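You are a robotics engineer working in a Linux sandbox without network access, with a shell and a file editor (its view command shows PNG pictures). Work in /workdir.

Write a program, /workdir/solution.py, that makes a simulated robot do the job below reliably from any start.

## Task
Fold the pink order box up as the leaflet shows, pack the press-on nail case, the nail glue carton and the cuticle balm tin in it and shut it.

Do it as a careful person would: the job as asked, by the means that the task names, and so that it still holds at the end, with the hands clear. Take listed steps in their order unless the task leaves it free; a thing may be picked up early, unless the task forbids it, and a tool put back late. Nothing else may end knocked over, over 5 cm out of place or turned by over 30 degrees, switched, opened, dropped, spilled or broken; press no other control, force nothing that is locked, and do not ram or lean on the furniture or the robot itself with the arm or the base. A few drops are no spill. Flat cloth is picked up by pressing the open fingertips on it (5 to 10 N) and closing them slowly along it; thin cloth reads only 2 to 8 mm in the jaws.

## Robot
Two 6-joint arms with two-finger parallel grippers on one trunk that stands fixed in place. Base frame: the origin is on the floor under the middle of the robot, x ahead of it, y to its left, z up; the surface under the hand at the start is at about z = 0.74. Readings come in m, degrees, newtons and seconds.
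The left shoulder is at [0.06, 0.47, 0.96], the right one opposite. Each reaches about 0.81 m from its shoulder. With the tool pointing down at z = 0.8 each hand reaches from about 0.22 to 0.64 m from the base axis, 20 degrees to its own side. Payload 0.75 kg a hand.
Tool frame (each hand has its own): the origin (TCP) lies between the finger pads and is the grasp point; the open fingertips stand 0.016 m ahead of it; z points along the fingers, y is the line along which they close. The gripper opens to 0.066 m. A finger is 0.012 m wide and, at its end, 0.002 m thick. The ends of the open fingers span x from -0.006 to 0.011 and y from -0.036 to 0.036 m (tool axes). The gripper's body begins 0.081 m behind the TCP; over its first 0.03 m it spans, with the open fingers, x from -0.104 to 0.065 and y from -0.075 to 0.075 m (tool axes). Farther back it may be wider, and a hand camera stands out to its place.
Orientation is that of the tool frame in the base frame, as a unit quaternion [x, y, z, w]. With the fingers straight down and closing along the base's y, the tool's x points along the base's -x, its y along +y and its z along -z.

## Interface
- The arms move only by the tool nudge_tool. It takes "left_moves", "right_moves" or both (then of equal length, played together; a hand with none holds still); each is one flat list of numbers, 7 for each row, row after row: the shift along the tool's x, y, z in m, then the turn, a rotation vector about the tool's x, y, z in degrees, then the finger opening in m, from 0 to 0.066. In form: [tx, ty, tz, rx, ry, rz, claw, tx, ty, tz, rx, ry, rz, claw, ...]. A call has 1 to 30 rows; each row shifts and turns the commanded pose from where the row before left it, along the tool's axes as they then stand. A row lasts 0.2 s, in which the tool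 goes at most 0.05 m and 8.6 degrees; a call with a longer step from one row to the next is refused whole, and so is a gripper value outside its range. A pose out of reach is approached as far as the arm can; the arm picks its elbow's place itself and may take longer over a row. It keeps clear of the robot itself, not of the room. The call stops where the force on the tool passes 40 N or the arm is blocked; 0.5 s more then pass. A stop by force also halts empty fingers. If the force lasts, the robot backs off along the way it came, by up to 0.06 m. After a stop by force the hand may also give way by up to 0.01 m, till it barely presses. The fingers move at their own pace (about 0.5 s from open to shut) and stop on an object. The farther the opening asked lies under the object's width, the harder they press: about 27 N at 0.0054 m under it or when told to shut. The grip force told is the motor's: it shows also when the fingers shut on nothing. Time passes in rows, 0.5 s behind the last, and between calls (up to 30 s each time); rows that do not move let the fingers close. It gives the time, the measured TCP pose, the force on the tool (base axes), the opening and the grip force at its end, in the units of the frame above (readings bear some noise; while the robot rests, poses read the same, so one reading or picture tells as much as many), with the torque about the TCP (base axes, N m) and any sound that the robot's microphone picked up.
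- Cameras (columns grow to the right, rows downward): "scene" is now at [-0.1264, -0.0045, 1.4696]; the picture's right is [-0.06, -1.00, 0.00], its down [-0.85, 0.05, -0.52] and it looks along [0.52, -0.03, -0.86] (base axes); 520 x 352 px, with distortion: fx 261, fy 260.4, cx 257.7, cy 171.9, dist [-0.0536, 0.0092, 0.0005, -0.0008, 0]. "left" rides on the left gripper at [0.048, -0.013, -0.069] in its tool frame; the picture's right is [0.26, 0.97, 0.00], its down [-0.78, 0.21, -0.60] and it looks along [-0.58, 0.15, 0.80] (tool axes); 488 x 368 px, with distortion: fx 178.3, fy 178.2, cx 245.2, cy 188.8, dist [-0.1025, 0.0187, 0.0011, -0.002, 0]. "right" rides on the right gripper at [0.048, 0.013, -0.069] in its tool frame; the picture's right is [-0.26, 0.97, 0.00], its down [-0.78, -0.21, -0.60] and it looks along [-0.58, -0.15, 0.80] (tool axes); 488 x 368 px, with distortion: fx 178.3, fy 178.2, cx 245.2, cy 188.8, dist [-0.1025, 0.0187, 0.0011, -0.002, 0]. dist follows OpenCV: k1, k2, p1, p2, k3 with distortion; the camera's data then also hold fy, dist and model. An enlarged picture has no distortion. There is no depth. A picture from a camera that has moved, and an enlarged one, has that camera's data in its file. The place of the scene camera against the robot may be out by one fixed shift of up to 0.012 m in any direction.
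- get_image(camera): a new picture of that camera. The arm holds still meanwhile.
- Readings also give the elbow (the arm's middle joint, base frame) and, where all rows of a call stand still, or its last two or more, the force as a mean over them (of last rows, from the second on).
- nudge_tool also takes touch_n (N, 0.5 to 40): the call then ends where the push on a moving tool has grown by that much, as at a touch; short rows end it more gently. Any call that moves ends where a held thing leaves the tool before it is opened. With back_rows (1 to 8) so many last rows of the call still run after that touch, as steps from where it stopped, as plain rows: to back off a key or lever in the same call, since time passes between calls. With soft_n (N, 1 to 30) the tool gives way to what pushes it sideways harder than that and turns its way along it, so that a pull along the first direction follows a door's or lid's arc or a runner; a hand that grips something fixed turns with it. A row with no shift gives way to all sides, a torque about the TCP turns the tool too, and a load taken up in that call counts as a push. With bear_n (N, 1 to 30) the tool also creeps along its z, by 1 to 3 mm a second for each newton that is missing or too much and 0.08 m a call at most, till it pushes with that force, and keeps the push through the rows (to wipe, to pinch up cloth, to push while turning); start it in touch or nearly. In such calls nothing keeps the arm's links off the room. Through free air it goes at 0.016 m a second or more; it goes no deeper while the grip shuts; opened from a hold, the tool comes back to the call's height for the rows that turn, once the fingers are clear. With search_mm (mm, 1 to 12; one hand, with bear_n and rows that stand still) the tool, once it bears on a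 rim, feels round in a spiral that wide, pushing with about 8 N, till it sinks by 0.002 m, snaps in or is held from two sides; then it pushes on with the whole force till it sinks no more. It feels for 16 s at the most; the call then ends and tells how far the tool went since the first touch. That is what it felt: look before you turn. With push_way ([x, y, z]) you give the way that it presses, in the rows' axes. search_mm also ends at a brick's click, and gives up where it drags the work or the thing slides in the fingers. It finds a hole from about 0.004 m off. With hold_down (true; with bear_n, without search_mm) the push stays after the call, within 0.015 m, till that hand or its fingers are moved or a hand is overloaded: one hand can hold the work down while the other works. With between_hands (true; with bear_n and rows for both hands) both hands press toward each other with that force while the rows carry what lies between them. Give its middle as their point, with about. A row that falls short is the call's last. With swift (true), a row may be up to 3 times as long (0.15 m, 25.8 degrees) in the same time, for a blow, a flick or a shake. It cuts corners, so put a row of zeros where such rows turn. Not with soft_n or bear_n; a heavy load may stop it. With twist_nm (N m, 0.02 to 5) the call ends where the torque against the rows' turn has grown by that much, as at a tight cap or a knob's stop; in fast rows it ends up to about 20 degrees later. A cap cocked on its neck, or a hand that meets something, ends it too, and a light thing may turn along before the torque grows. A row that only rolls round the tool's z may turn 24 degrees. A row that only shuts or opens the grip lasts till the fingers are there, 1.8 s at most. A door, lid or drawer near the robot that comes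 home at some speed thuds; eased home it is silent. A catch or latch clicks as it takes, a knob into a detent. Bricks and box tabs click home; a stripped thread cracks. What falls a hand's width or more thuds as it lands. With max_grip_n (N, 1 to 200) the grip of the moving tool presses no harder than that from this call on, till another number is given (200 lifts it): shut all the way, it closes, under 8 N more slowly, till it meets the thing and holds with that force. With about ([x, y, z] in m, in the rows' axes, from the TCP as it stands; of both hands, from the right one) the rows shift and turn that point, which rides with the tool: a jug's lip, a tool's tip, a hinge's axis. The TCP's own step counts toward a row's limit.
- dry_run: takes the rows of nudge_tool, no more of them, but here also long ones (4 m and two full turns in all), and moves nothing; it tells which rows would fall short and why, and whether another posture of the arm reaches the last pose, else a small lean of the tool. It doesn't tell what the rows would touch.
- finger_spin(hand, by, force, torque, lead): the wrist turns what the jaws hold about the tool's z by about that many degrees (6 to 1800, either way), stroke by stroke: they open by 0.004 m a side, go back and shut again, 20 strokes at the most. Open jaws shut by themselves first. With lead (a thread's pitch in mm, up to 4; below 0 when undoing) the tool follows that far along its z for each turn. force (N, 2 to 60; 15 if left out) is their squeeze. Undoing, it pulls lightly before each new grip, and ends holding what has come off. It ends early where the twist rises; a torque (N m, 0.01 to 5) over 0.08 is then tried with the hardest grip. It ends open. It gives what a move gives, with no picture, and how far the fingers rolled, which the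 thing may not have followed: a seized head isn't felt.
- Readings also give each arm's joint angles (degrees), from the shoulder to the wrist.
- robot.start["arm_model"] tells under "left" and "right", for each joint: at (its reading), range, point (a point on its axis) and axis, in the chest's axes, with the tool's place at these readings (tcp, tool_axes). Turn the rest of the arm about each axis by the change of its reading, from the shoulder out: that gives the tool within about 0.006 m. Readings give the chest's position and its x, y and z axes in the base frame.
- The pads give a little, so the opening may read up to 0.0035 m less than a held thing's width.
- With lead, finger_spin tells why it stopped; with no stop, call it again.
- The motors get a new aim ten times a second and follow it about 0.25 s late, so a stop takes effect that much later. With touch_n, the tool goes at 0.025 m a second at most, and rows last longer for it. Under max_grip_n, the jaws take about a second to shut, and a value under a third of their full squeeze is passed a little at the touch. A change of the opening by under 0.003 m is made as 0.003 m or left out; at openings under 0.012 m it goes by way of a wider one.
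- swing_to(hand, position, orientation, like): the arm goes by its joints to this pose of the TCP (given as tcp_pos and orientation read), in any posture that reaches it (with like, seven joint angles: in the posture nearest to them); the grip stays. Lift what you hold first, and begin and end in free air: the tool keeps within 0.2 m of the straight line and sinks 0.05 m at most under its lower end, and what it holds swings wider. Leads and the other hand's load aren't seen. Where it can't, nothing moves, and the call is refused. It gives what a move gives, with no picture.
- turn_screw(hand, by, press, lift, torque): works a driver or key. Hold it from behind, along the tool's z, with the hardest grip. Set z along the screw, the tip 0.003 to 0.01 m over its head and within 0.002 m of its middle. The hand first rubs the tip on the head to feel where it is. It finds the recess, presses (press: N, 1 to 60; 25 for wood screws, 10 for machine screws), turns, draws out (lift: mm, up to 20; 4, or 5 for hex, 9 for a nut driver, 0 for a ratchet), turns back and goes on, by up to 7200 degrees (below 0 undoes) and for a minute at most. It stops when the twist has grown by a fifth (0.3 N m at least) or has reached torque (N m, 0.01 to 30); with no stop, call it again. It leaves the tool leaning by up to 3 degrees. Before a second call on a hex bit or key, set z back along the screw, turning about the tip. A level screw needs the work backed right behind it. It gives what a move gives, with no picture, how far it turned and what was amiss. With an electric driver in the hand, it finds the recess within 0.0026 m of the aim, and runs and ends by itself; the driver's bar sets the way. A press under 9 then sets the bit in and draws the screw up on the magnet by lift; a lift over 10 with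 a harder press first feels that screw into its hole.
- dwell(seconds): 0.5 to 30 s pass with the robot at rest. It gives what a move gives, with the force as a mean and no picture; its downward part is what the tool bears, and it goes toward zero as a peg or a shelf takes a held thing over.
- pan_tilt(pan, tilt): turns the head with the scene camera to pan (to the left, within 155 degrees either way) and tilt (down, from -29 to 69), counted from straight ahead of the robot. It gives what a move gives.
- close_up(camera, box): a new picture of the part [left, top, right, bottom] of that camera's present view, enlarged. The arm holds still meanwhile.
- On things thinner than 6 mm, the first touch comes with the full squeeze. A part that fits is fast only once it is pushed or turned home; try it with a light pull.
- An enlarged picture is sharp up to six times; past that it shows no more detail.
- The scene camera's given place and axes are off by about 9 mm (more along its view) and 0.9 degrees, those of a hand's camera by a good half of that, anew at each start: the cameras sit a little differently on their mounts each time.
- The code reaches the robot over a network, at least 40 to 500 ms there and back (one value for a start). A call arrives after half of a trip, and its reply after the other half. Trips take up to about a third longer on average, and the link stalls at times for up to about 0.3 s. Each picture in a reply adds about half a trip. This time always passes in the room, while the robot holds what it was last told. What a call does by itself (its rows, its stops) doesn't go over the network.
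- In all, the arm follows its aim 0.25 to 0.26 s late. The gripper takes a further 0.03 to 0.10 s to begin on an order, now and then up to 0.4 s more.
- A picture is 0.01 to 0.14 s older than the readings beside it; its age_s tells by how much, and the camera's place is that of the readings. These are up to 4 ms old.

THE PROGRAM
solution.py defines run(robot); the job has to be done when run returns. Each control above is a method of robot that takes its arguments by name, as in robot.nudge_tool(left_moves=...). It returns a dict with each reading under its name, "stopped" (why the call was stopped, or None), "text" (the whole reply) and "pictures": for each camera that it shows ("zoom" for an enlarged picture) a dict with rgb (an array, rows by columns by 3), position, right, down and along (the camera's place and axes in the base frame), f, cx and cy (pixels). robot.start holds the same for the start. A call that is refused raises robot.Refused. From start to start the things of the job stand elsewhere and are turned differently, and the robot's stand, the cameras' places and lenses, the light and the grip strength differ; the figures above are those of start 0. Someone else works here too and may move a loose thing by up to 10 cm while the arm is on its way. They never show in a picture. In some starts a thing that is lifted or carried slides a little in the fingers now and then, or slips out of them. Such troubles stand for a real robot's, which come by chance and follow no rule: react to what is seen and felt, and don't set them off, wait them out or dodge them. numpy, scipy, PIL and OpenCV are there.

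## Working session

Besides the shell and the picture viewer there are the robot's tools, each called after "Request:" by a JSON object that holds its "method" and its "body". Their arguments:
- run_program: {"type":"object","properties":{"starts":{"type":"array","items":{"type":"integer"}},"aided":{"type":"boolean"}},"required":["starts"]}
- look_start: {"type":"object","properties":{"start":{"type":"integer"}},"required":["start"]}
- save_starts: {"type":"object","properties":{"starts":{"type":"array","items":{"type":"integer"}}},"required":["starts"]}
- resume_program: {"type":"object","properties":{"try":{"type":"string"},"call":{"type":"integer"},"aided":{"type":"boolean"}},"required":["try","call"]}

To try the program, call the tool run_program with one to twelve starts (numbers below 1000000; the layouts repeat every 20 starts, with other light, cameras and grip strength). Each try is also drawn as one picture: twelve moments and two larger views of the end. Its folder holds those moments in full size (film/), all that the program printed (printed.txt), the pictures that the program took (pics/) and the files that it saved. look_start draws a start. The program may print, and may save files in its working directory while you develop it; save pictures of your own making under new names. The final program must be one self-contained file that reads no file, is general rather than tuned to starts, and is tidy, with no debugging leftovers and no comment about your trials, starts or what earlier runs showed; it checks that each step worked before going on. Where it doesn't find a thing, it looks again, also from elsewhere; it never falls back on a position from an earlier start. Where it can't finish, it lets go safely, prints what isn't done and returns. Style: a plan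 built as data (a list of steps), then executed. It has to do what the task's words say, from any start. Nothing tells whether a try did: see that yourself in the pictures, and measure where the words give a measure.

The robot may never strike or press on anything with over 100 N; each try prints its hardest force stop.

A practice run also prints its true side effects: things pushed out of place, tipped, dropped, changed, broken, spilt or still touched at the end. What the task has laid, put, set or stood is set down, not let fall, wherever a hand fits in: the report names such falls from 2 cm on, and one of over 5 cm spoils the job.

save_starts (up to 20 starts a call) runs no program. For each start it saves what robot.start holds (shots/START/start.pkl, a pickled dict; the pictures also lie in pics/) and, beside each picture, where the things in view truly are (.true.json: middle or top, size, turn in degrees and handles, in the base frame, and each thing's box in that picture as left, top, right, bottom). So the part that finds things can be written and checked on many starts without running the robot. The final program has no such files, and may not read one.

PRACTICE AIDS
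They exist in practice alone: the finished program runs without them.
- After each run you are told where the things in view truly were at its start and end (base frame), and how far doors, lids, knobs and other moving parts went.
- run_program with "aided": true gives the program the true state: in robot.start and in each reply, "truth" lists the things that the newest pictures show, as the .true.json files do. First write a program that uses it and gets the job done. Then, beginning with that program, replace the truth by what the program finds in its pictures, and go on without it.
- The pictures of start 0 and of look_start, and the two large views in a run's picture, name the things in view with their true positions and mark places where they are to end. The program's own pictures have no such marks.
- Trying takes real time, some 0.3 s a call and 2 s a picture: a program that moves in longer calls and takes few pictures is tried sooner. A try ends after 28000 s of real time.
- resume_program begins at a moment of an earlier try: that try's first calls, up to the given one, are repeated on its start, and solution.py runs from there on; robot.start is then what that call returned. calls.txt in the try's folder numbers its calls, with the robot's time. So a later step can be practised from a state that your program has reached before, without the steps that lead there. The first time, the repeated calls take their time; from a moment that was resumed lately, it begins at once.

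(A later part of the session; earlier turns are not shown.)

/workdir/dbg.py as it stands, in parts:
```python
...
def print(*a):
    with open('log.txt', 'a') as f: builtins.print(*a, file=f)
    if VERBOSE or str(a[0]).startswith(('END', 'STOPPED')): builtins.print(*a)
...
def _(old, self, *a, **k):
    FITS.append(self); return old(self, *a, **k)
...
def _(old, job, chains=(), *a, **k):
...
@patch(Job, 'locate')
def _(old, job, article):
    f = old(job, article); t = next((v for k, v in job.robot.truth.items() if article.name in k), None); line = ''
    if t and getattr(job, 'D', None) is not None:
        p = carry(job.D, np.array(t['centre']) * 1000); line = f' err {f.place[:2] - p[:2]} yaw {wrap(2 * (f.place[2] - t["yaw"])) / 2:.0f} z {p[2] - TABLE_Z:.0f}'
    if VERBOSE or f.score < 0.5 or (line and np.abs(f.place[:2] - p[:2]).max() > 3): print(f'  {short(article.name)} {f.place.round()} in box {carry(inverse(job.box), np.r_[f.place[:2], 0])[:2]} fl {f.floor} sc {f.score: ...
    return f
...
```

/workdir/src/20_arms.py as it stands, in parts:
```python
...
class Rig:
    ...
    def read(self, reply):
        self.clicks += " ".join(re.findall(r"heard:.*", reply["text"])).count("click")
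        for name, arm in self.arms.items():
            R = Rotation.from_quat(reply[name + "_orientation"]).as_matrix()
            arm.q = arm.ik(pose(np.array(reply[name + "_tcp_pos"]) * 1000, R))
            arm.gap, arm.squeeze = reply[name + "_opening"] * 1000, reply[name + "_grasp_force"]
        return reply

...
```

```bash
cd /workdir && cat src/65_tasks.py
```

```text
# ---------------------------------------------------------------- tasks

PITCHES = (0, 8, -8, 16, -16, 24, -24)
SPINS = np.array([pose(R=rot_z(spin)) for spin in range(0, 360, 30)])


def holds_on_flat(spots):
    """Frames for shut fingers that press on flat card, as an array [spot and lean, spin]."""
    leans = [(0, 0)] + [(heading, lean) for lean in (14, 24, 32, 39) for heading in range(0, 360, 24)]
    return np.array([pose([*spot, CARD], aim(*lean)) for spot in spots for lean in leans])[:, None] @ SPINS


def holds_on_front_wall():
    """Frames for shut fingers that press on the finished front wall from in front, their tips lying along it."""
    frames = [by_rear_finger(np.array([x, -63.0, 49.0]), aim(heading, lean, spin - heading + 90), 0).frame
              for x in (-30, 0, 30) for lean in (32, 38, 45) for heading in range(30, 151, 15)
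              for spin in (-135, -112, -90, -68, -45, 45, 68, 90, 112, 135)]
    return np.reshape(frames, (-1, 10, 4, 4))


class Task:
    """One piece of work. Each of its styles is a tuple of arguments for way and perform, led by a pitch or tilt.

    way lists the key waypoints, from the first in free air to the last. chains names the creases that may change,
    and outcome the angles that they should have afterwards. By the allowance the hands may come nearer than usual
    to the card and to each other."""

    styles, holds, hold_force, chains, outcome = [(pitch,) for pitch in PITCHES], None, 0.0, (), {}
    among_walls, allowance = False, 0.0

    def __init__(self, name, job):
        self.name, self.job, self.angles = name, job, dict(job.angles)

    def way(self, *style):
        raise NotImplementedError

    def fetch(self, *style):
        """Waypoints in the robot's axes that come before the way."""
        return []

    def entry(self, *style):
        return self.way(*style)[0]

    def perform(self, hand, *style):
        raise NotImplementedError


class Hinge:
    """A panel that starts out flat, seen in the plane across its crease. The rear finger works on it from outside."""

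    STIFFNESS = 4.0  # N mm a degree

    def __init__(self, name, at, heading, length, pitch):
        self.name, self.heading, self.length, self.pitch = name, heading, length, pitch
        self.out, self.at = rot_z(heading)[:, 0], np.array([*at, CARD / 2])

    def along(self, angle):
        return self.out * cos(angle) + UP * sin(angle)

    def resistance(self, angle, lever):
        return self.STIFFNESS * min(angle, 8.4 + 0.4 * angle) / lever * self.along(angle + 90)

    def beside(self, height=0.0, push=NONE):
        """The finger on the table, just outside the edge."""
        point = self.at + (self.length + 7) * self.out + (height - 1.3) * UP
        return by_rear_finger(point, jaws(self.heading + 180, 2.4, self.pitch), OPEN, push)

    def on_edge(self, angle, squeeze):
        point = self.at + (self.length + 0.6) * self.along(angle) - 1.2 * self.along(angle + 90)
        push = self.resistance(angle, self.length) - squeeze * self.along(0.7 * angle)
        return by_rear_finger(point, jaws(self.heading + 180, np.interp(angle, [20, 45], [2.4, 9]), self.pitch), 58.0, push)

    def behind(self, angle, overlap=10.0):
        """The finger outside the panel, reaching that far below its edge."""
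        roll = np.interp(angle, [20, 70], [2.4, 10])
        lean = min(roll + 5.7, 90 - angle)
        edge = self.at + self.length * self.along(angle) - 2 * self.along(angle + 90)
        point = edge - min(overlap, (edge[2] - 1.5) / max(cos(lean), 0.1)) * self.along(90 - lean)
        push = self.resistance(angle, self.length - np.interp(angle, [60, 85], [0, overlap]))
        return by_rear_finger(point, jaws(self.heading + 180, roll, self.pitch), np.interp(angle, [45, 90], [58, 36]),
                              push - np.interp(angle, [30, 60], [4, 1]) * self.along(angle), {self.name: angle})


def side_hinge(side, pitch, y=0.0):
    return Hinge(side + " side", (SIDES[side] * SIDE_X, y), 90 - 90 * SIDES[side], WALL, pitch)


class LiftEdge(Task):
    """Press on a flat panel's cut edge and raise it by friction, until its crease leaves room for a finger under it.

    The hold lies in line with the push, or the box would turn away."""

    hold_force, TOP, SQUEEZE = 17.0, 45, 8.0

    def hinge(self, pitch):
        raise NotImplementedError

    def way(self, pitch):
        hinge = self.hinge(pitch)
        slipped = aside(hinge.on_edge(self.TOP, 0), -16 * hinge.out)
        return [aside(hinge.beside(), 65 * UP), hinge.beside(), slipped, aside(hinge.beside(), 75 * UP)]

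    def perform(self, hand, pitch):
        hinge, squeeze = self.hinge(pitch), self.SQUEEZE + min(self.job.attempts[self.name], 4)
        hand.go(hinge.beside(8), settle=True)
        hand.go(hinge.beside(0, -6 * UP), speed=30, rest=1)
        hinge.at = hinge.at - np.clip(hand.miss(hinge.beside())[2], -4, 4) * UP
        if hand.lift(hinge.on_edge, self.TOP, 330 / hinge.length, squeeze):
            hand.rig.dwell(3)
            hand.go(hinge.on_edge(self.TOP - 9, 2))
            self.chains = []
        hand.go(aside(hinge.on_edge(self.TOP - 18, 0), 4 * hinge.out, opening=OPEN))


class LiftSide(LiftEdge):
    def __init__(self, job, side):
        super().__init__(side + " side's edge", job)
        self.side, self.outcome, self.chains = side, {side + " side": 17.0}, [{side + " side": (0, 40)}]
        self.holds = holds_on_flat(np.outer([15, -10, -35, -55], [SIDES[side], 0]))

    def hinge(self, pitch):
        return side_hinge(self.side, pitch)


class RaiseSide(Task):
    """Push a side well past upright, so that it springs back to upright."""

    styles = [(pitch, y) for pitch in PITCHES for y in (-35, 0, 35)]
    holds, hold_force = holds_on_flat(grid([-30, 0, 30], [-48, -24, 24, 48])), 17.0

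    def __init__(self, job, side):
        super().__init__(side + " side", job)
        self.side, ears = side, (side + " front ear", side + " back ear")
        self.chains = [{self.name: (0, 110), ears[0]: (-50, 10)}, {ears[1]: (-50, 10)}]
        self.outcome = {self.name: 89.0, **dict.fromkeys(ears, -16.0)}
        self.top = job.overfold(self.name, 150, 90, 160)

    def way(self, *style):
        hinge, first = side_hinge(self.side, *style), self.angles[self.name]
        start = hinge.beside(2.5) if first < 30 else aside(hinge.behind(first - 16), NONE)
        sweep = [hinge.behind(angle) for angle in np.linspace(max(first, 40), self.top, 4)]
        return [aside(start, 65 * UP), start, *sweep, aside(hinge.behind(72), 55 * UP, angles=self.outcome)]

    def perform(self, hand, *style):
        hinge = side_hinge(self.side, *style)
        hand.go(self.way(*style)[1], settle=True)
        hand.follow([hinge.behind(angle) for angle in steps(self.angles[self.name], self.top, 10)])
        self.job.overfolded[self.name] = self.top
        hand.rig.dwell(30)
        hand.go(*(aside(hinge.behind(angle), NONE, opening=36.0) for angle in steps(self.top - 10, 72, 10)))


class Twist(Task):
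    """Pinch a small panel, turn it well past square, and bring it back to square."""

    def __init__(self, name, job, point, top, wait, posture):
        super().__init__(name, job)
        self.point, self.wait, self.posture = point, wait, posture
        self.top = 90 if self.angles[name] > 90 else job.overfold(name, top, 91, 166)
        self.outcome = {name: 90.0, **posture}

    def heading(self, tilt):
        raise NotImplementedError

    def at(self, angle, tilt, opening=0.0, back=0.0):
        return pinch({**self.angles, **self.posture, self.name: angle}, self.name, self.point, self.heading(tilt), opening, back)

    def start(self, tilt, back=0.0):
        return pinch(self.angles, self.name, self.point, self.heading(tilt), 28.0, back)

    def way(self, tilt):
        turn = [self.at(angle, tilt) for angle in np.linspace(self.angles[self.name], self.top, 7)]
        return [self.start(tilt, 45), *turn, self.at(90, tilt, 20.0, 45)]

    def perform(self, hand, tilt):
        hand.go(self.start(tilt, 20), settle=True)
        hand.go(self.start(tilt), rest=1)
        hand.take(0.8, 7)
        hand.go(*(self.at(angle, tilt) for angle in steps(self.angles[self.name], self.top, 5.5)), rest=1)
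        hand.keep(0.5)
        self.job.overfolded[self.name] = self.top
        hand.rig.dwell(self.wait)
        hand.go(*(self.at(angle, tilt) for angle in steps(self.top, 90, 5.5)), rest=1)
        hand.rig.grip(hand.arm, 20)


class TurnEar(Twist):
    styles = [(0,)]
    holds, hold_force = holds_on_flat(np.vstack([grid([-50, 0, 50], [-145, -35, 35, 150]), [(0, -95), (0, 95)]])), 12.0

    def __init__(self, job, side, end):
        self.sign, wall = SIDES[side], side + " side"
        point = (self.sign * (SIDE_X + 33), (EAR_Y + 40) * (1 if end == "back" else -1))
        super().__init__(f"{side} {end} ear", job, point, 157, 10, {wall: min(job.angles[wall], 89.0)})
        self.chains = [{wall: (75, 100), self.name: (-50, 125)}]

    def heading(self, tilt):
        return 90 + 90 * self.sign


class TurnWing(Twist):
    styles, allowance = [(27,), (33,)], 15.0
    holds, hold_force = holds_on_flat(grid([-40, 0, 40], [-25, 0, 20])), 12.0

    def __init__(self, job, side):
        self.sign = SIDES[side]
        super().__init__(side + " wing", job, (self.sign * (WING_X + 31), 206), 153, 30, {})
        self.chains = [LID_CHAIN, {self.name: (-20, 125)}]

    def heading(self, tilt):
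        return -90 - self.sign * tilt


LID_CHAIN = {"back": (-3, 95), "lid": (-3, 100)}


def front_rows(rows, pitch):
    """Waypoints from rows of the rear fingertip's y and z, the roll, the opening and the push along y and z."""
    return [by_rear_finger(np.array([0, y, z]), jaws(90, roll, pitch), opening, np.array([0, *(push or (0, 0))], float))
            for y, z, roll, opening, *push in rows]


class LiftFront(LiftEdge):
    holds, TOP, SQUEEZE = holds_on_flat(grid([-10, 0, 10], [-10, 10, 30])), 38, 6.0
    chains, outcome = [{"front": (0, 40), "top": (0, 50)}], {"front": 9.0, "top": 5.0, "inner": 3.0}

    def hinge(self, pitch):
        return Hinge("front", (0, -WALL_Y), -90, -WALL_Y - INNER_EDGE_Y, pitch)


class RaiseFront(Task):
    """Push the front wall up from under the inner wall's edge, and go on to crease the wall top.

    Of its two creases only the weaker would give, so the finger works close beside the one that is wanted."""

    holds, hold_force, ROLL, LEVER = holds_on_flat(grid([-20, 0, 20], [0, 20, 34])), 17.0, 30.0, 9.0
    chains, outcome = [{"front": (10, 92), "top": (0, 100)}], {"front": 51.0, "top": 60.0, "inner": 3.0}

    def under(self, front, pitch, load=1.0):
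        shape = {"front": front, "top": self.angles["top"] + 4 * load, "inner": self.angles["inner"] + 3 * load}
        slope, edge = sum(shape.values()), on_panel(shape, "inner", 0, INNER_EDGE_Y - 0.5, 0)
        lean, room = min(self.ROLL + 5.7, 90 - slope), on_panel(self.angles, "inner", 0, INNER_EDGE_Y, 0)[2] - 2.5
        overlap = np.interp(slope, [58, 85], [min(room / cos(self.ROLL + 5.7), 30), INNER_Y - INNER_EDGE_Y - self.LEVER])
        point, arm = edge + overlap * np.array([0, sin(lean), -cos(lean)]), edge - [0, -WALL_Y, CARD / 2]
        return by_rear_finger(point, jaws(90, self.ROLL, pitch), 60.0, 1.6 * load * unit(np.cross(arm, X)), shape)

    def over(self, top, pitch):
        shape = {"front": 90.5, "top": top, "inner": self.angles["inner"] + 8}
        _, inward, normal = panel_poses(shape)["inner"][:3, :3].T
        push = np.interp(top - self.angles["top"], [4, 16], [0.25, 1]) * (8 * normal - 2 * inward)
        return by_rear_finger(on_panel(shape, "inner", 0, INNER_Y - self.LEVER, -0.5), jaws(90, self.ROLL, pitch), 60.0, push, shape)

    def way(self, pitch):
        start = aside(self.under(self.angles["front"], pitch, 0), [0, -10, 1], angles={})
        rise = [self.under(front, pitch) for front in np.linspace(self.angles["front"], 90, 4)[1:]]
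        return [aside(start, [0, -16, 60]), start, *rise, self.over(100, pitch), aside(self.over(20, pitch), [0, -45, 45], angles=self.outcome)]

    def perform(self, hand, pitch):
        first = self.angles["front"]
        hand.go(aside(self.way(pitch)[1], -10 * Y), self.way(pitch)[1], settle=True)
        hand.follow([self.under(first, pitch, 0), *(self.under(front, pitch) for front in steps(first + 4, 86, 7))], most=5)
        hand.rig.settle(hand.arm)
        hand.follow([self.over(top, pitch) for top in steps(self.angles["top"] + 4, 110, 12)], most=6)
        hand.rig.dwell(20)
        hand.go(*(aside(self.over(top, pitch), NONE) for top in (80, 55)), aside(self.over(20, pitch), [0, -20, 10]), speed=40)


class BuildFront(Task):
    """Raise the front wall, roll the inner wall over the ears, pinch it at its foot and press its tabs home."""

    ROLL = [(-68.1, 43, 43, 43, 5, -1), (-68.1, 32, 32, 42, 5, -4), (-68.1, 27, 19, 42, 5, -5), (-68.1, 24, 8, 40, 5, -5),
            (-68.1, 20, 2, 34, 3, -4), (-68.1, 14.5, 0, 26, 2, -4)]
    DIVE = [(-68.1, 9, 0, 28, 2, -7), (-68.1, 4, 0, 31, 2, -7)]

    holds, hold_force, allowance = holds_on_flat(grid([-20, 0, 20], [20, 27, 34])), 15.0, 6.0
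    chains = [{"front": (0, 92), "top": (35, 100), "inner": (0, 110)}]
    outcome = {"front": 89.5, "top": 92.0, "inner": 87.0, **{name: 90.0 for name in CREASES if "side" in name or "front ear" in name}}

    def rise(self, pitch):
        """From free air until the front wall is up, with the front finger above the inner wall's edge."""
        turn = np.linspace(min(self.angles["front"], 80) - 22, 90, 7)
        rows = [(*on_panel({"front": front}, "front", 0, -108, 0)[1:], np.interp(front, [30, 70], [32, 43]), OPEN,
                 *np.interp(front, [50, 90], [0, 5]) * np.array([sin(front), cos(front) - 0.15])) for front in turn]
        return front_rows([(rows[0][0] - 10, z, 32, OPEN) for z in (85, 50)] + rows, pitch)

    def way(self, pitch):
        roll = front_rows(self.ROLL[::3] + self.DIVE[1:], pitch)
        return [*self.rise(pitch)[::2], *roll, aside(roll[-1], 80 * UP, angles=self.outcome)]

    def perform(self, hand, pitch):
        rise = self.rise(pitch)
        hand.go(*rise[:3], settle=True)
        hand.go(*rise[3:], speed=40, rest=2)
        hand.go(*front_rows(self.ROLL[:1], pitch), rest=2)
        hand.go(*front_rows(self.ROLL[1:], pitch), speed=30)
        self.press(hand, pitch, self.pinch_foot(hand, pitch))
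        if hand.rig.clicks:
            self.chains = []

    def pinch_foot(self, hand, pitch):
        """Bring the tabs over their slots; tells where the wall's outer face was felt."""
        for _ in range(4):
            hand.go(*front_rows(self.DIVE, pitch), speed=30, rest=2)
            hand.go(*front_rows([(-68.1, 4, 0, opening, 0, -2) for opening in (26, 21, 17, 13)], pitch), speed=12, rest=2)
            hand.rig.grip(hand.arm, 0, max_grip_n=16)
            if hand.rig.grip(hand.arm, 0, max_grip_n=200) < 10:
                face = hand.rear_tip[1]
                hand.go(*front_rows([(face - 1, 5, 0, 18)], pitch), rest=5)
                if hand.arm.squeeze < 2:
                    return face
        raise Trouble("the inner wall did not stay down")

    @staticmethod
    def press(hand, pitch, face):
        hand.go(*front_rows([(face - 5, 12, 0, 20), (face - 5, 68, 0, 20)], pitch))
        for inward in (5.5, 7.5):
            on_top = front_rows([(face + inward, 50, 0, 0)], pitch)[0]
            hand.go(aside(on_top, 16 * UP), rest=3)
            hand.go(aside(on_top, 9 * UP), settle=True)
            for force in (5, 11, 17):
                hand.go(on_top._replace(push=-force * UP), speed=30, rest=3)
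            hand.go(on_top, aside(on_top, 20 * UP))
            if hand.rig.clicks:
                break


def lid_shape(turn, rest):
    """How back wall, lid and flap share a turn of the flap's edge, starting from their angles at rest."""
    shares = {"back": 0.535, "lid": 0.385, "flap": 0.08}
    first = sum(rest[name] for name in shares)
    return {name: share * turn + np.clip(1 - (turn - first) / 70, 0, 1) * (rest[name] - share * first) for name, share in shares.items()}


class LiftLid(Task):
    """Press on the flap's cut edge and raise it by friction, until there is room for a finger under it."""

    styles = [(pitch, x) for pitch in PITCHES for x in (-35, 0, 35)]
    holds, hold_force = holds_on_flat(grid([-15, 15], [-20, 10, 40])), 17.0
    chains, outcome = [LID_CHAIN, {"flap": (-5, 30)}], {"back": 2.0, "lid": 7.0}

    def at(self, turn, pitch, x, squeeze=0.0, drop=0.0):
        shape = lid_shape(turn, dict.fromkeys(self.angles, 0.0))
        edge = on_panel(shape, "flap", x, EDGE_Y + 0.6, 0.3)
        chord = unit(edge - [x, WALL_Y, CARD / 2])
        push = -squeeze * chord + min(0.02 * turn, 0.5) * np.cross(X, chord)
        return by_rear_finger(edge - drop * UP, jaws(-90, 2.4, pitch), 62.0, push, shape)

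    def way(self, *style):
        beside = aside(self.at(0, *style), 7 * Y)
        return [aside(beside, 60 * UP), beside, self.at(46, *style, 12), aside(beside, 60 * UP)]

    def perform(self, hand, *style):
        beside = self.way(*style)[1]
        hand.go(aside(beside, 8 * UP), settle=True)
        hand.go(beside._replace(push=-5 * UP), speed=30, rest=1)
        drop = np.clip(hand.miss(beside)[2], -4, 4)
        hand.lift(lambda turn, squeeze: self.at(turn, *style, squeeze, drop), 44, 4, 4.5 + self.job.attempts[self.name])
        hand.rig.dwell(3)
        hand.go(*(aside(self.at(turn, *style), 2 * Y) for turn in (40, 32, 24)), aside(self.at(20, *style), 15 * Y))


class RaiseLid(Task):
    """Push the lid over the box from under the flap's edge, until it stays up by itself."""

    styles = LiftLid.styles
    holds, hold_force = holds_on_front_wall(), 9.0
    chains, outcome, TOP = LiftLid.chains, {"back": 26.0, "lid": 26.0, "flap": 1.0}, 126

    def at(self, turn, pitch, x):
        shape = lid_shape(turn, self.angles)
        edge = on_panel(shape, "flap", x, EDGE_Y + 0.6, 0.3)
        chord, roll = unit(edge - [x, WALL_Y, CARD / 2]), np.interp(turn, [15, 70], [26, 2.4])
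        lean = min(roll + 5.7, 90 - turn)
        point = edge - min(24, (edge[2] - 2.5) / max(cos(lean), 0.1)) * np.array([0, sin(lean), cos(lean)])
        push = np.interp(turn, [0, 140], [0.3, 1.3]) * np.cross(X, chord) - np.interp(turn, [60, 80], [1.2, 0]) * chord
        return by_rear_finger(point, jaws(-90, roll, pitch), 62.0, push, shape)

    def way(self, *style):
        first = sum(self.angles[name] for name in self.outcome)
        sweep = [self.at(turn, *style) for turn in np.linspace(first, self.TOP, 6)]
        return [aside(sweep[0], [0, 25, 60]), aside(sweep[0], [0, 14, 2]), *sweep[1:],
                aside(self.at(42, *style), [0, 24, 55], angles=self.outcome)]

    def perform(self, hand, *style):
        first = sum(self.angles[name] for name in self.outcome)
        hand.go(self.way(*style)[1], settle=True)
        hand.go(self.at(first, *style), speed=30, rest=1)
        hand.go(*(self.at(turn, *style) for turn in steps(first, self.TOP, 4)))
        hand.rig.dwell(20)
        hand.go(*(aside(self.at(turn, *style), NONE) for turn in steps(self.TOP - 8, 42, 9)), aside(self.at(42, *style), 20 * Y), speed=90)


class StandLid(Task):
    """Pinch the flap, pull the lid's crease straight and draw the back wall upright.

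    Only if the back wall leads will the wings pass over the ears when the lid is shut."""

    styles, chains, outcome = LiftLid.styles, LiftLid.chains, {"back": 44.0, "lid": 17.0}
    holds, hold_force, PULL = holds_on_flat(grid([-40, 0, 40], [5, 25, 42])), 15.0, 5.0

    def course(self):
        """The stages, each with the angles of back wall, lid and flap and the seconds to stay there."""
        flap = self.angles["flap"]
        return [(self.angles["back"], 8, flap, 8), (86, 17, flap, 25), (46, 14, flap, 1)]

    def at(self, shape, pull, pitch, x, opening=0.0, back=0.0):
        angles = {**self.angles, **dict(zip(("back", "lid", "flap"), shape))}
        grip = pinch(angles, "flap", (x, FLAP_Y + 22), pitch - 90, opening, back)
        return grip._replace(push=pull * panel_poses(angles)["lid"][:3, 1])

    def stages(self, step, *style):
        shapes = np.array([[self.angles[name] for name in ("back", "lid", "flap")]] + [stage[:3] for stage in self.course()])
        return [[self.at(first + t * (last - first), self.PULL, *style) for t in steps(0, 1, step)[1:]] for first, last in zip(shapes, shapes[1:])]

    def way(self, *style):
        first, last = [self.angles[name] for name in ("back", "lid", "flap")], self.course()[-1]
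        return [self.at(first, 0, *style, 30.0, 50), self.at(first, 0, *style, 30.0), *sum(self.stages(0.34, *style), []),
                self.at(last, 0, *style, 30.0, 45)]

    def perform(self, hand, *style):
        hand.go(self.way(*style)[1], settle=True)
        hand.take(0.8, 7)
        for waypoints, (*_, wait) in zip(self.stages(0.2, *style), self.course()):
            hand.go(*waypoints, rest=1)
            hand.keep(0.5)
            hand.rig.dwell(wait)
        hand.go(aside(waypoints[-1], NONE), rest=1)
        hand.rig.grip(hand.arm, 30)


class BendFlap(StandLid):
    """Crease the flap only so far that it will spring against the front wall and keep the lid shut."""

    chains, outcome, PULL = [LID_CHAIN, {"flap": (-5, 110)}], {"back": 38.0, "lid": 15.0, "flap": 56.0}, 4.0

    def course(self):
        wanted = self.outcome["flap"]
        return [(32, 8, 105, 3) if self.angles["flap"] < wanted - 6 else (36, 8, wanted - 4, 8), (42, 12, wanted, 1)]


class Pack(Task):
    """Take an article by its long sides and set it down in its place on the floor of the box."""

    among_walls, GRIP, CARRY_Z = True, 8.0, 66.0

    def __init__(self, job, article):
        super().__init__(article.name, job)
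        self.article, self.found = article, job.found[article.name]
        turns = range(0, 180, 30) if article.length == article.width else [0]
        self.styles = [(pitch, turn, end) for pitch in (0, 12, -12, 22, -22, 30, -30) for turn in turns for end in (0, 180)]

    def grasp(self, place, floor, pitch, play):
        R = jaws(place[2] + 90, 0, pitch)
        return Waypoint(pose([*place[:2], floor + 4 + 5 * abs(sin(pitch))] + 4 * R[:, 2] * [1, 1, 0], R), min(OPEN, self.article.width + play))

    def fetch(self, pitch, turn, end):
        grasp = self.grasp(self.found.place + [0, 0, turn], TABLE_Z + self.found.floor, pitch, 22)
        return [aside(grasp, (self.CARRY_Z - self.found.floor) * UP), grasp]

    def way(self, pitch, turn, end):
        put = self.grasp(np.add(self.article.slot, [0, 0, end]), CARD, pitch, 8)
        return [aside(put, self.CARRY_Z * UP), put, aside(put, self.CARRY_Z * UP)]

    def pick_up(self, *style):
        return [w._replace(frame=inverse(self.job.box) @ w.frame) for w in self.fetch(*style)]

    def entry(self, *style):
        return self.pick_up(*style)[0]

    def bring(self, hand, above, put):
        """Up from where the hand is, over, and down until the article stands."""
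        here, least = inverse(self.job.box) @ hand.arm.target @ inverse(FLIPS[hand.flip]), hand.arm.gap - 5
        hand.go(Waypoint(raised(here, above.frame[2, 3] - here[2, 3]), 0.0), speed=80)
        hand.keep(least)
        hand.hop(above._replace(opening=0.0), grid([-0.5, 0.5], [-0.5, 0.5], [1]) * [self.article.length, self.article.width, 22])
        hand.rig.settle(hand.arm)
        hand.keep(least)
        hand.go(aside(put, 8 * UP, opening=0.0), speed=50, settle=True)
        hand.go(aside(put, -1 * UP, opening=0.0, push=-1.5 * UP), speed=20, rest=2)
        hand.keep(least)
        if hand.miss(put)[2] < -10:
            raise Trouble("something is in the way")
        hand.go(aside(put, -1 * UP), rest=4)
        hand.rig.grip(hand.arm, put.opening, max_grip_n=200)

    def perform(self, hand, *style):
        over, grasp = self.pick_up(*style)
        now = self.job.locate(self.article, hidden=True)
        if now.score > 0.45 and np.linalg.norm(now.place[:2] - self.found.place[:2]) > 6:
            raise Trouble("it has been moved")
        hand.go(aside(grasp, 22 * UP), settle=True)
        hand.go(grasp, speed=40, rest=1, settle=True)
        hand.take(12, self.article.width + 6, self.GRIP)
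        try:
            self.bring(hand, *self.way(*style)[:2])
        except Trouble:
            if hand.arm.gap > 12:
                self.bring(hand, over, grasp)
            raise


class ShutLid(Task):
    """Push the lid over with the rear finger, bend the flap in with the front one, and ease the lid home."""

    TUCK = [(149, 58), (151, 66), (152, 75), (153, 85), (154, 95), (155, 105), (157, 110), (159, 112), (162, 112), (165.5, 111)]
    LOWER = [(167, -8, 0.5), (169, 0, 0.5), (172, 6, 0.5), (175, 10, 0.5)]
    styles, allowance = [(pitch, x) for pitch in PITCHES[:5] for x in (-25, 0, 25)], 8.0
    holds, hold_force = RaiseLid.holds, 8.0
    chains, outcome = [LID_CHAIN, {"flap": (-20, 110)}], {"back": 89.0, "lid": 90.0, "flap": 89.0}

    @staticmethod
    def shape(turn, flap):
        back = np.interp(turn, [0, 110, 130, 145, 180], [0, 70, 82, 87, 88])
        return {"back": back, "lid": turn - back, "flap": flap}

    def over(self, turn, pitch, x):
        """The front finger rises early, to pass over the flap's edge."""
        shape, roll = self.shape(turn, self.angles["flap"]), np.interp(turn, [20, 40, 70, 92, 124, 138, 147], [30, 14, 2.4, 2.4, 26, 30, 22])
        lean = min(roll + 5.7, 90 - turn)
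        edge = on_panel(shape, "lid", x, FLAP_Y + 0.5, -0.5)
        point = edge - min(np.interp(turn, [124, 144], [24, 50]), edge[2] - 3) * np.array([0, sin(lean), cos(lean)])
        return by_rear_finger(point, jaws(-90, roll, pitch), OPEN, np.interp(turn, [60, 140], [0, 1]) * panel_poses(shape)["lid"][:3, 2], shape)

    def tuck(self, turn, flap, pitch, x):
        shape = self.shape(turn, flap)
        on_lid = on_panel(shape, "lid", x, FLAP_Y - 49.5, -0.5)
        span = on_panel(shape, "flap", x, FLAP_Y + 27, -0.5) - on_lid
        R = jaws(-90, heading_of([-span[1], span[2]]), pitch)
        return by_rear_finger(on_lid, R, min(OPEN, np.linalg.norm(span) - 1.2), 0.074 * max(flap - 58, 0) * Y, shape)

    def lower(self, turn, roll, force, pitch, x):
        shape = self.shape(turn, 95)
        return by_rear_finger(on_panel(shape, "lid", x, FLAP_Y - 49.5, -0.5), jaws(-90, roll, pitch), 60.0, -force * UP, shape)

    def way(self, *style):
        first = min(self.angles["back"] + self.angles["lid"], 120)
        start, end = self.over(first, *style), self.lower(180, 10, 0, *style)
        rise = [self.over(turn, *style) for turn in np.linspace(first, 147, 8)[1:]]
        return [aside(start, [0, 20, 70], angles={}), aside(start, 16 * Y, angles={}), *rise,
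                *(self.tuck(*row, *style) for row in self.TUCK[::3]), end, aside(end, 45 * UP)]

    @staticmethod
    def ease(hand, waypoints, each):
        for first in range(0, len(waypoints), each):
            hand.go(*waypoints[first:first + each], speed=40, rest=1)
            if np.linalg.norm(hand.miss(waypoints[first:first + each][-1])) > 9:
                raise Trouble("it jams")

    def perform(self, hand, *style):
        first = min(self.angles["back"] + self.angles["lid"], 120)
        hand.go(self.way(*style)[1], settle=True)
        self.ease(hand, [self.over(turn, *style) for turn in steps(first, 147, 4)], 3)
        tucks = [self.tuck(*row, *style) for row in self.TUCK]
        self.ease(hand, tucks, 2)
        hand.go(aside(tucks[-1], -3 * Y, opening=tucks[-1].opening + 6, push=-UP), speed=30)
        self.ease(hand, [self.lower(*row, *style) for row in self.LOWER], 1)
        for force in steps(-0.5, 7, 0.75):
            home = self.lower(178.5, 10, force, *style)
            self.ease(hand, [home], 1)
            if hand.miss(home)[2] > -0.8:
                break
        hand.rig.dwell(30)
```

```bash
cd /workdir && python3 - <<'E'
s=open('dbg.py').read()
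s=s.replace("""def _(old, job, article):
    f = old(job, article); t =""","""def _(old, job, article, *a, **k):
    f = old(job, article, *a, **k)
    if f.place is None: print('  not found', article.name); return f
    t =""")
open('dbg.py','w').write(s)
E
ls runs/095_start23 | head -50; cat runs/095_start23/log.txt | cut -c1-200 | head -70
```

```text
calls.txt
ck_115.pkl
ck_149.pkl
ck_182.pkl
ck_212.pkl
ck_248.pkl
ck_286.pkl
ck_349.pkl
ck_375.pkl
ck_403.pkl
ck_431.pkl
ck_481.pkl
ck_522.pkl
ck_56.pkl
ck_575.pkl
ck_636.pkl
ck_675.pkl
ck_702.pkl
ck_732.pkl
ck_761.pkl
ck_809.pkl
ck_81.pkl
ck_839.pkl
film
film.png
log.txt
obs.pkl
pics
printed.txt
solution.py
  cal [ 326.7 -120.6 -139.5] worst 0.24 146 [104, 163, 103, 156, 180, 155, 101, 122, 130, 145, 140, 64]
  D [-0.1  2.   0.1]
@56 t152 left side's edge: L(24,)1 m15 hold [55.  0.  3.] lean 14 cpu 1
   # 72 ['stopped in row 4 (right hand): the force on the tool passed its limit at 44 N (the readings are from after the stop); the commanded pose is now the measured one']
Trouble with the left side's edge: a move was stopped: stopped in row 4 (right hand): the force on the tool passed its limit at 44 N (the readings are from after the stop); the commanded pose is now t
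  see 81 [0.94] mv 1 ls 1
@81 t214 left side's edge: L(16,)1 m12 hold [55.  0.  3.] lean 14 cpu 1
  see 115 [0.95] mv 3 ls 1
@115 t285 left side's edge: R(-8,)1 m13 hold [35.  0.  3.] lean 39 cpu 1
  see 149 [0.96] mv 4 ls 11
@149 t359 left side: L(8, -35)1 m15 hold [30. 24.  3.] lean 32 cpu 3
   # 172 ['stopped in row 1 (right hand): the force on the tool passed its limit at 51 N (the readings are from after the stop); the commanded pose is now the measured one']
Trouble with the left side: a move was stopped: stopped in row 1 (right hand): the force on the tool passed its limit at 51 N (the readings are from after the stop); the commanded pose is now the meas
  see 182 [0.99] mv 5 ls 13 lfe 0 lbe 3/0
@182 t429 left side: L(16, -35)1 m15 hold [30. 24.  3.] lean 24 cpu 3
Trouble with the left side: the left finger slipped or stuck.
  see 212 [0.97] mv 9 ls 51 lfe 1 lbe 3/0
@212 t497 left side: L(24, 0)1 m17 hold [30. 24.  3.] lean 32 cpu 3
  see 248 [0.9] mv 6 ls 91/91 lfe -28 lbe -26/-27
@248 t604 right side's edge: R(24,)0 m17 hold [-10.   0.   3.] lean 32 cpu 0
@286 t681 move R [ 337. -116. -137.] > [ 353. -116. -135.] > [ 369. -116. -133.] cpu 4
@286 t730 right side: R(8, 35)1 m17 hold [-30. -24.   3.] lean 32 cpu 5
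  see 349 [0.8] mv 2 rs 91/92 rfe -35/-33 rbe -32/-33
@349 t847 left back ear: R(0,)0 m18 hold [ -50. -145.    3.] lean 14 cpu 2
  see 375 [0.85] mv 1 ls 90/90 lbe 90/90
@375 t929 right back ear: R(0,)0 m22 hold [ -50. -145.    3.] lean 14 cpu 2
  see 403 [0.85] mv 5 rs 88/89 rbe 90/91
@403 t1013 right front ear: R(0,)1 m15 hold [ -50. -145.    3.] lean 24 cpu 1
  see 431 [0.84] mv 1 rs 87/87 rfe 93/90
@431 t1095 move R [ 370. -118. -133.] > [ 354. -134. -151.] > [ 338. -150. -169.] cpu 4
@431 t1139 left front ear: R(0,)1 m10 hold [   0. -145.    3.] lean 39 cpu 5
  see 481 [0.82] mv 3 ls 88/89 lfe 92
@481 t1234 front edge: L(0,)1 m20 hold [10. 30.  3.] lean 14 cpu 1
@522 t1313 front wall: L(0,)1 m14 hold [ 0. 34.  3.] lean 39 cpu 1
  see 575 [0.95] mv 7 front 53 top 70 inner 3/14
@575 t1426 move R [ 345. -144. -168.] > [ 329. -120. -166.] > [ 313.  -96. -164.] cpu 3
@575 t1472 inner wall: L(-8,)1 m12 hold [ 0. 34.  3.] lean 39 cpu 4
   # 607 ['stopped in row 12 (left hand): the held thing left the tool; the commanded pose is now the measured one']
   # 611 ['stopped in row 8 (left hand): the held thing left the tool; the commanded pose is now the measured one']
   # 624 ['heard: click, click']
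@636 t1566 lid's edge: R(0, 0)0 m16 hold [-15. -20.   3.] lean 14 cpu 1
  see 675 [0.92] mv 3 back -1/-0 lid 12/11 flap -0/1
@675 t1645 open lid: R(0, 35)0 m22 hold [ -0. -59.  51.] lean 32 cpu 0
  see 702 [0.97] mv 1 back 25/24 lid 24/26 flap 2/1
@702 t1733 back wall: R(0, 35)0 m16 hold [40.  5.  3.] lean 24 cpu 2
  see 732 [0.96] mv 3 back 44/42 lid 17/20 flap 0/-0
@732 t1841 left wing: R(27,)0 m10 hold [  0. -25.   3.] lean 14 cpu 1
  see 761 [0.96] mv 2 back 44/42 lid 15/18 lw 89/90
@761 t1946 move R [ 318. -101. -164.] > [ 318. -101. -158.] > [ 318. -101. -152.] cpu 2
@761 t1988 right wing: R(27,)0 m16 hold [-40.   0.   3.] lean 24 cpu 3
  see 809 [0.92] mv 3 back 41/39 lid 16/19 rw 89/89
@809 t2090 flap: R(-8, 35)0 m17 hold [0. 5. 3.] lean 24 cpu 3
  see 838 [0.92] mv 2 back 36/35 lid 20/21 flap 55/54
@839 t2164 press-on nail case: R(-22, 0, 0)0 m16 cpu 0
```

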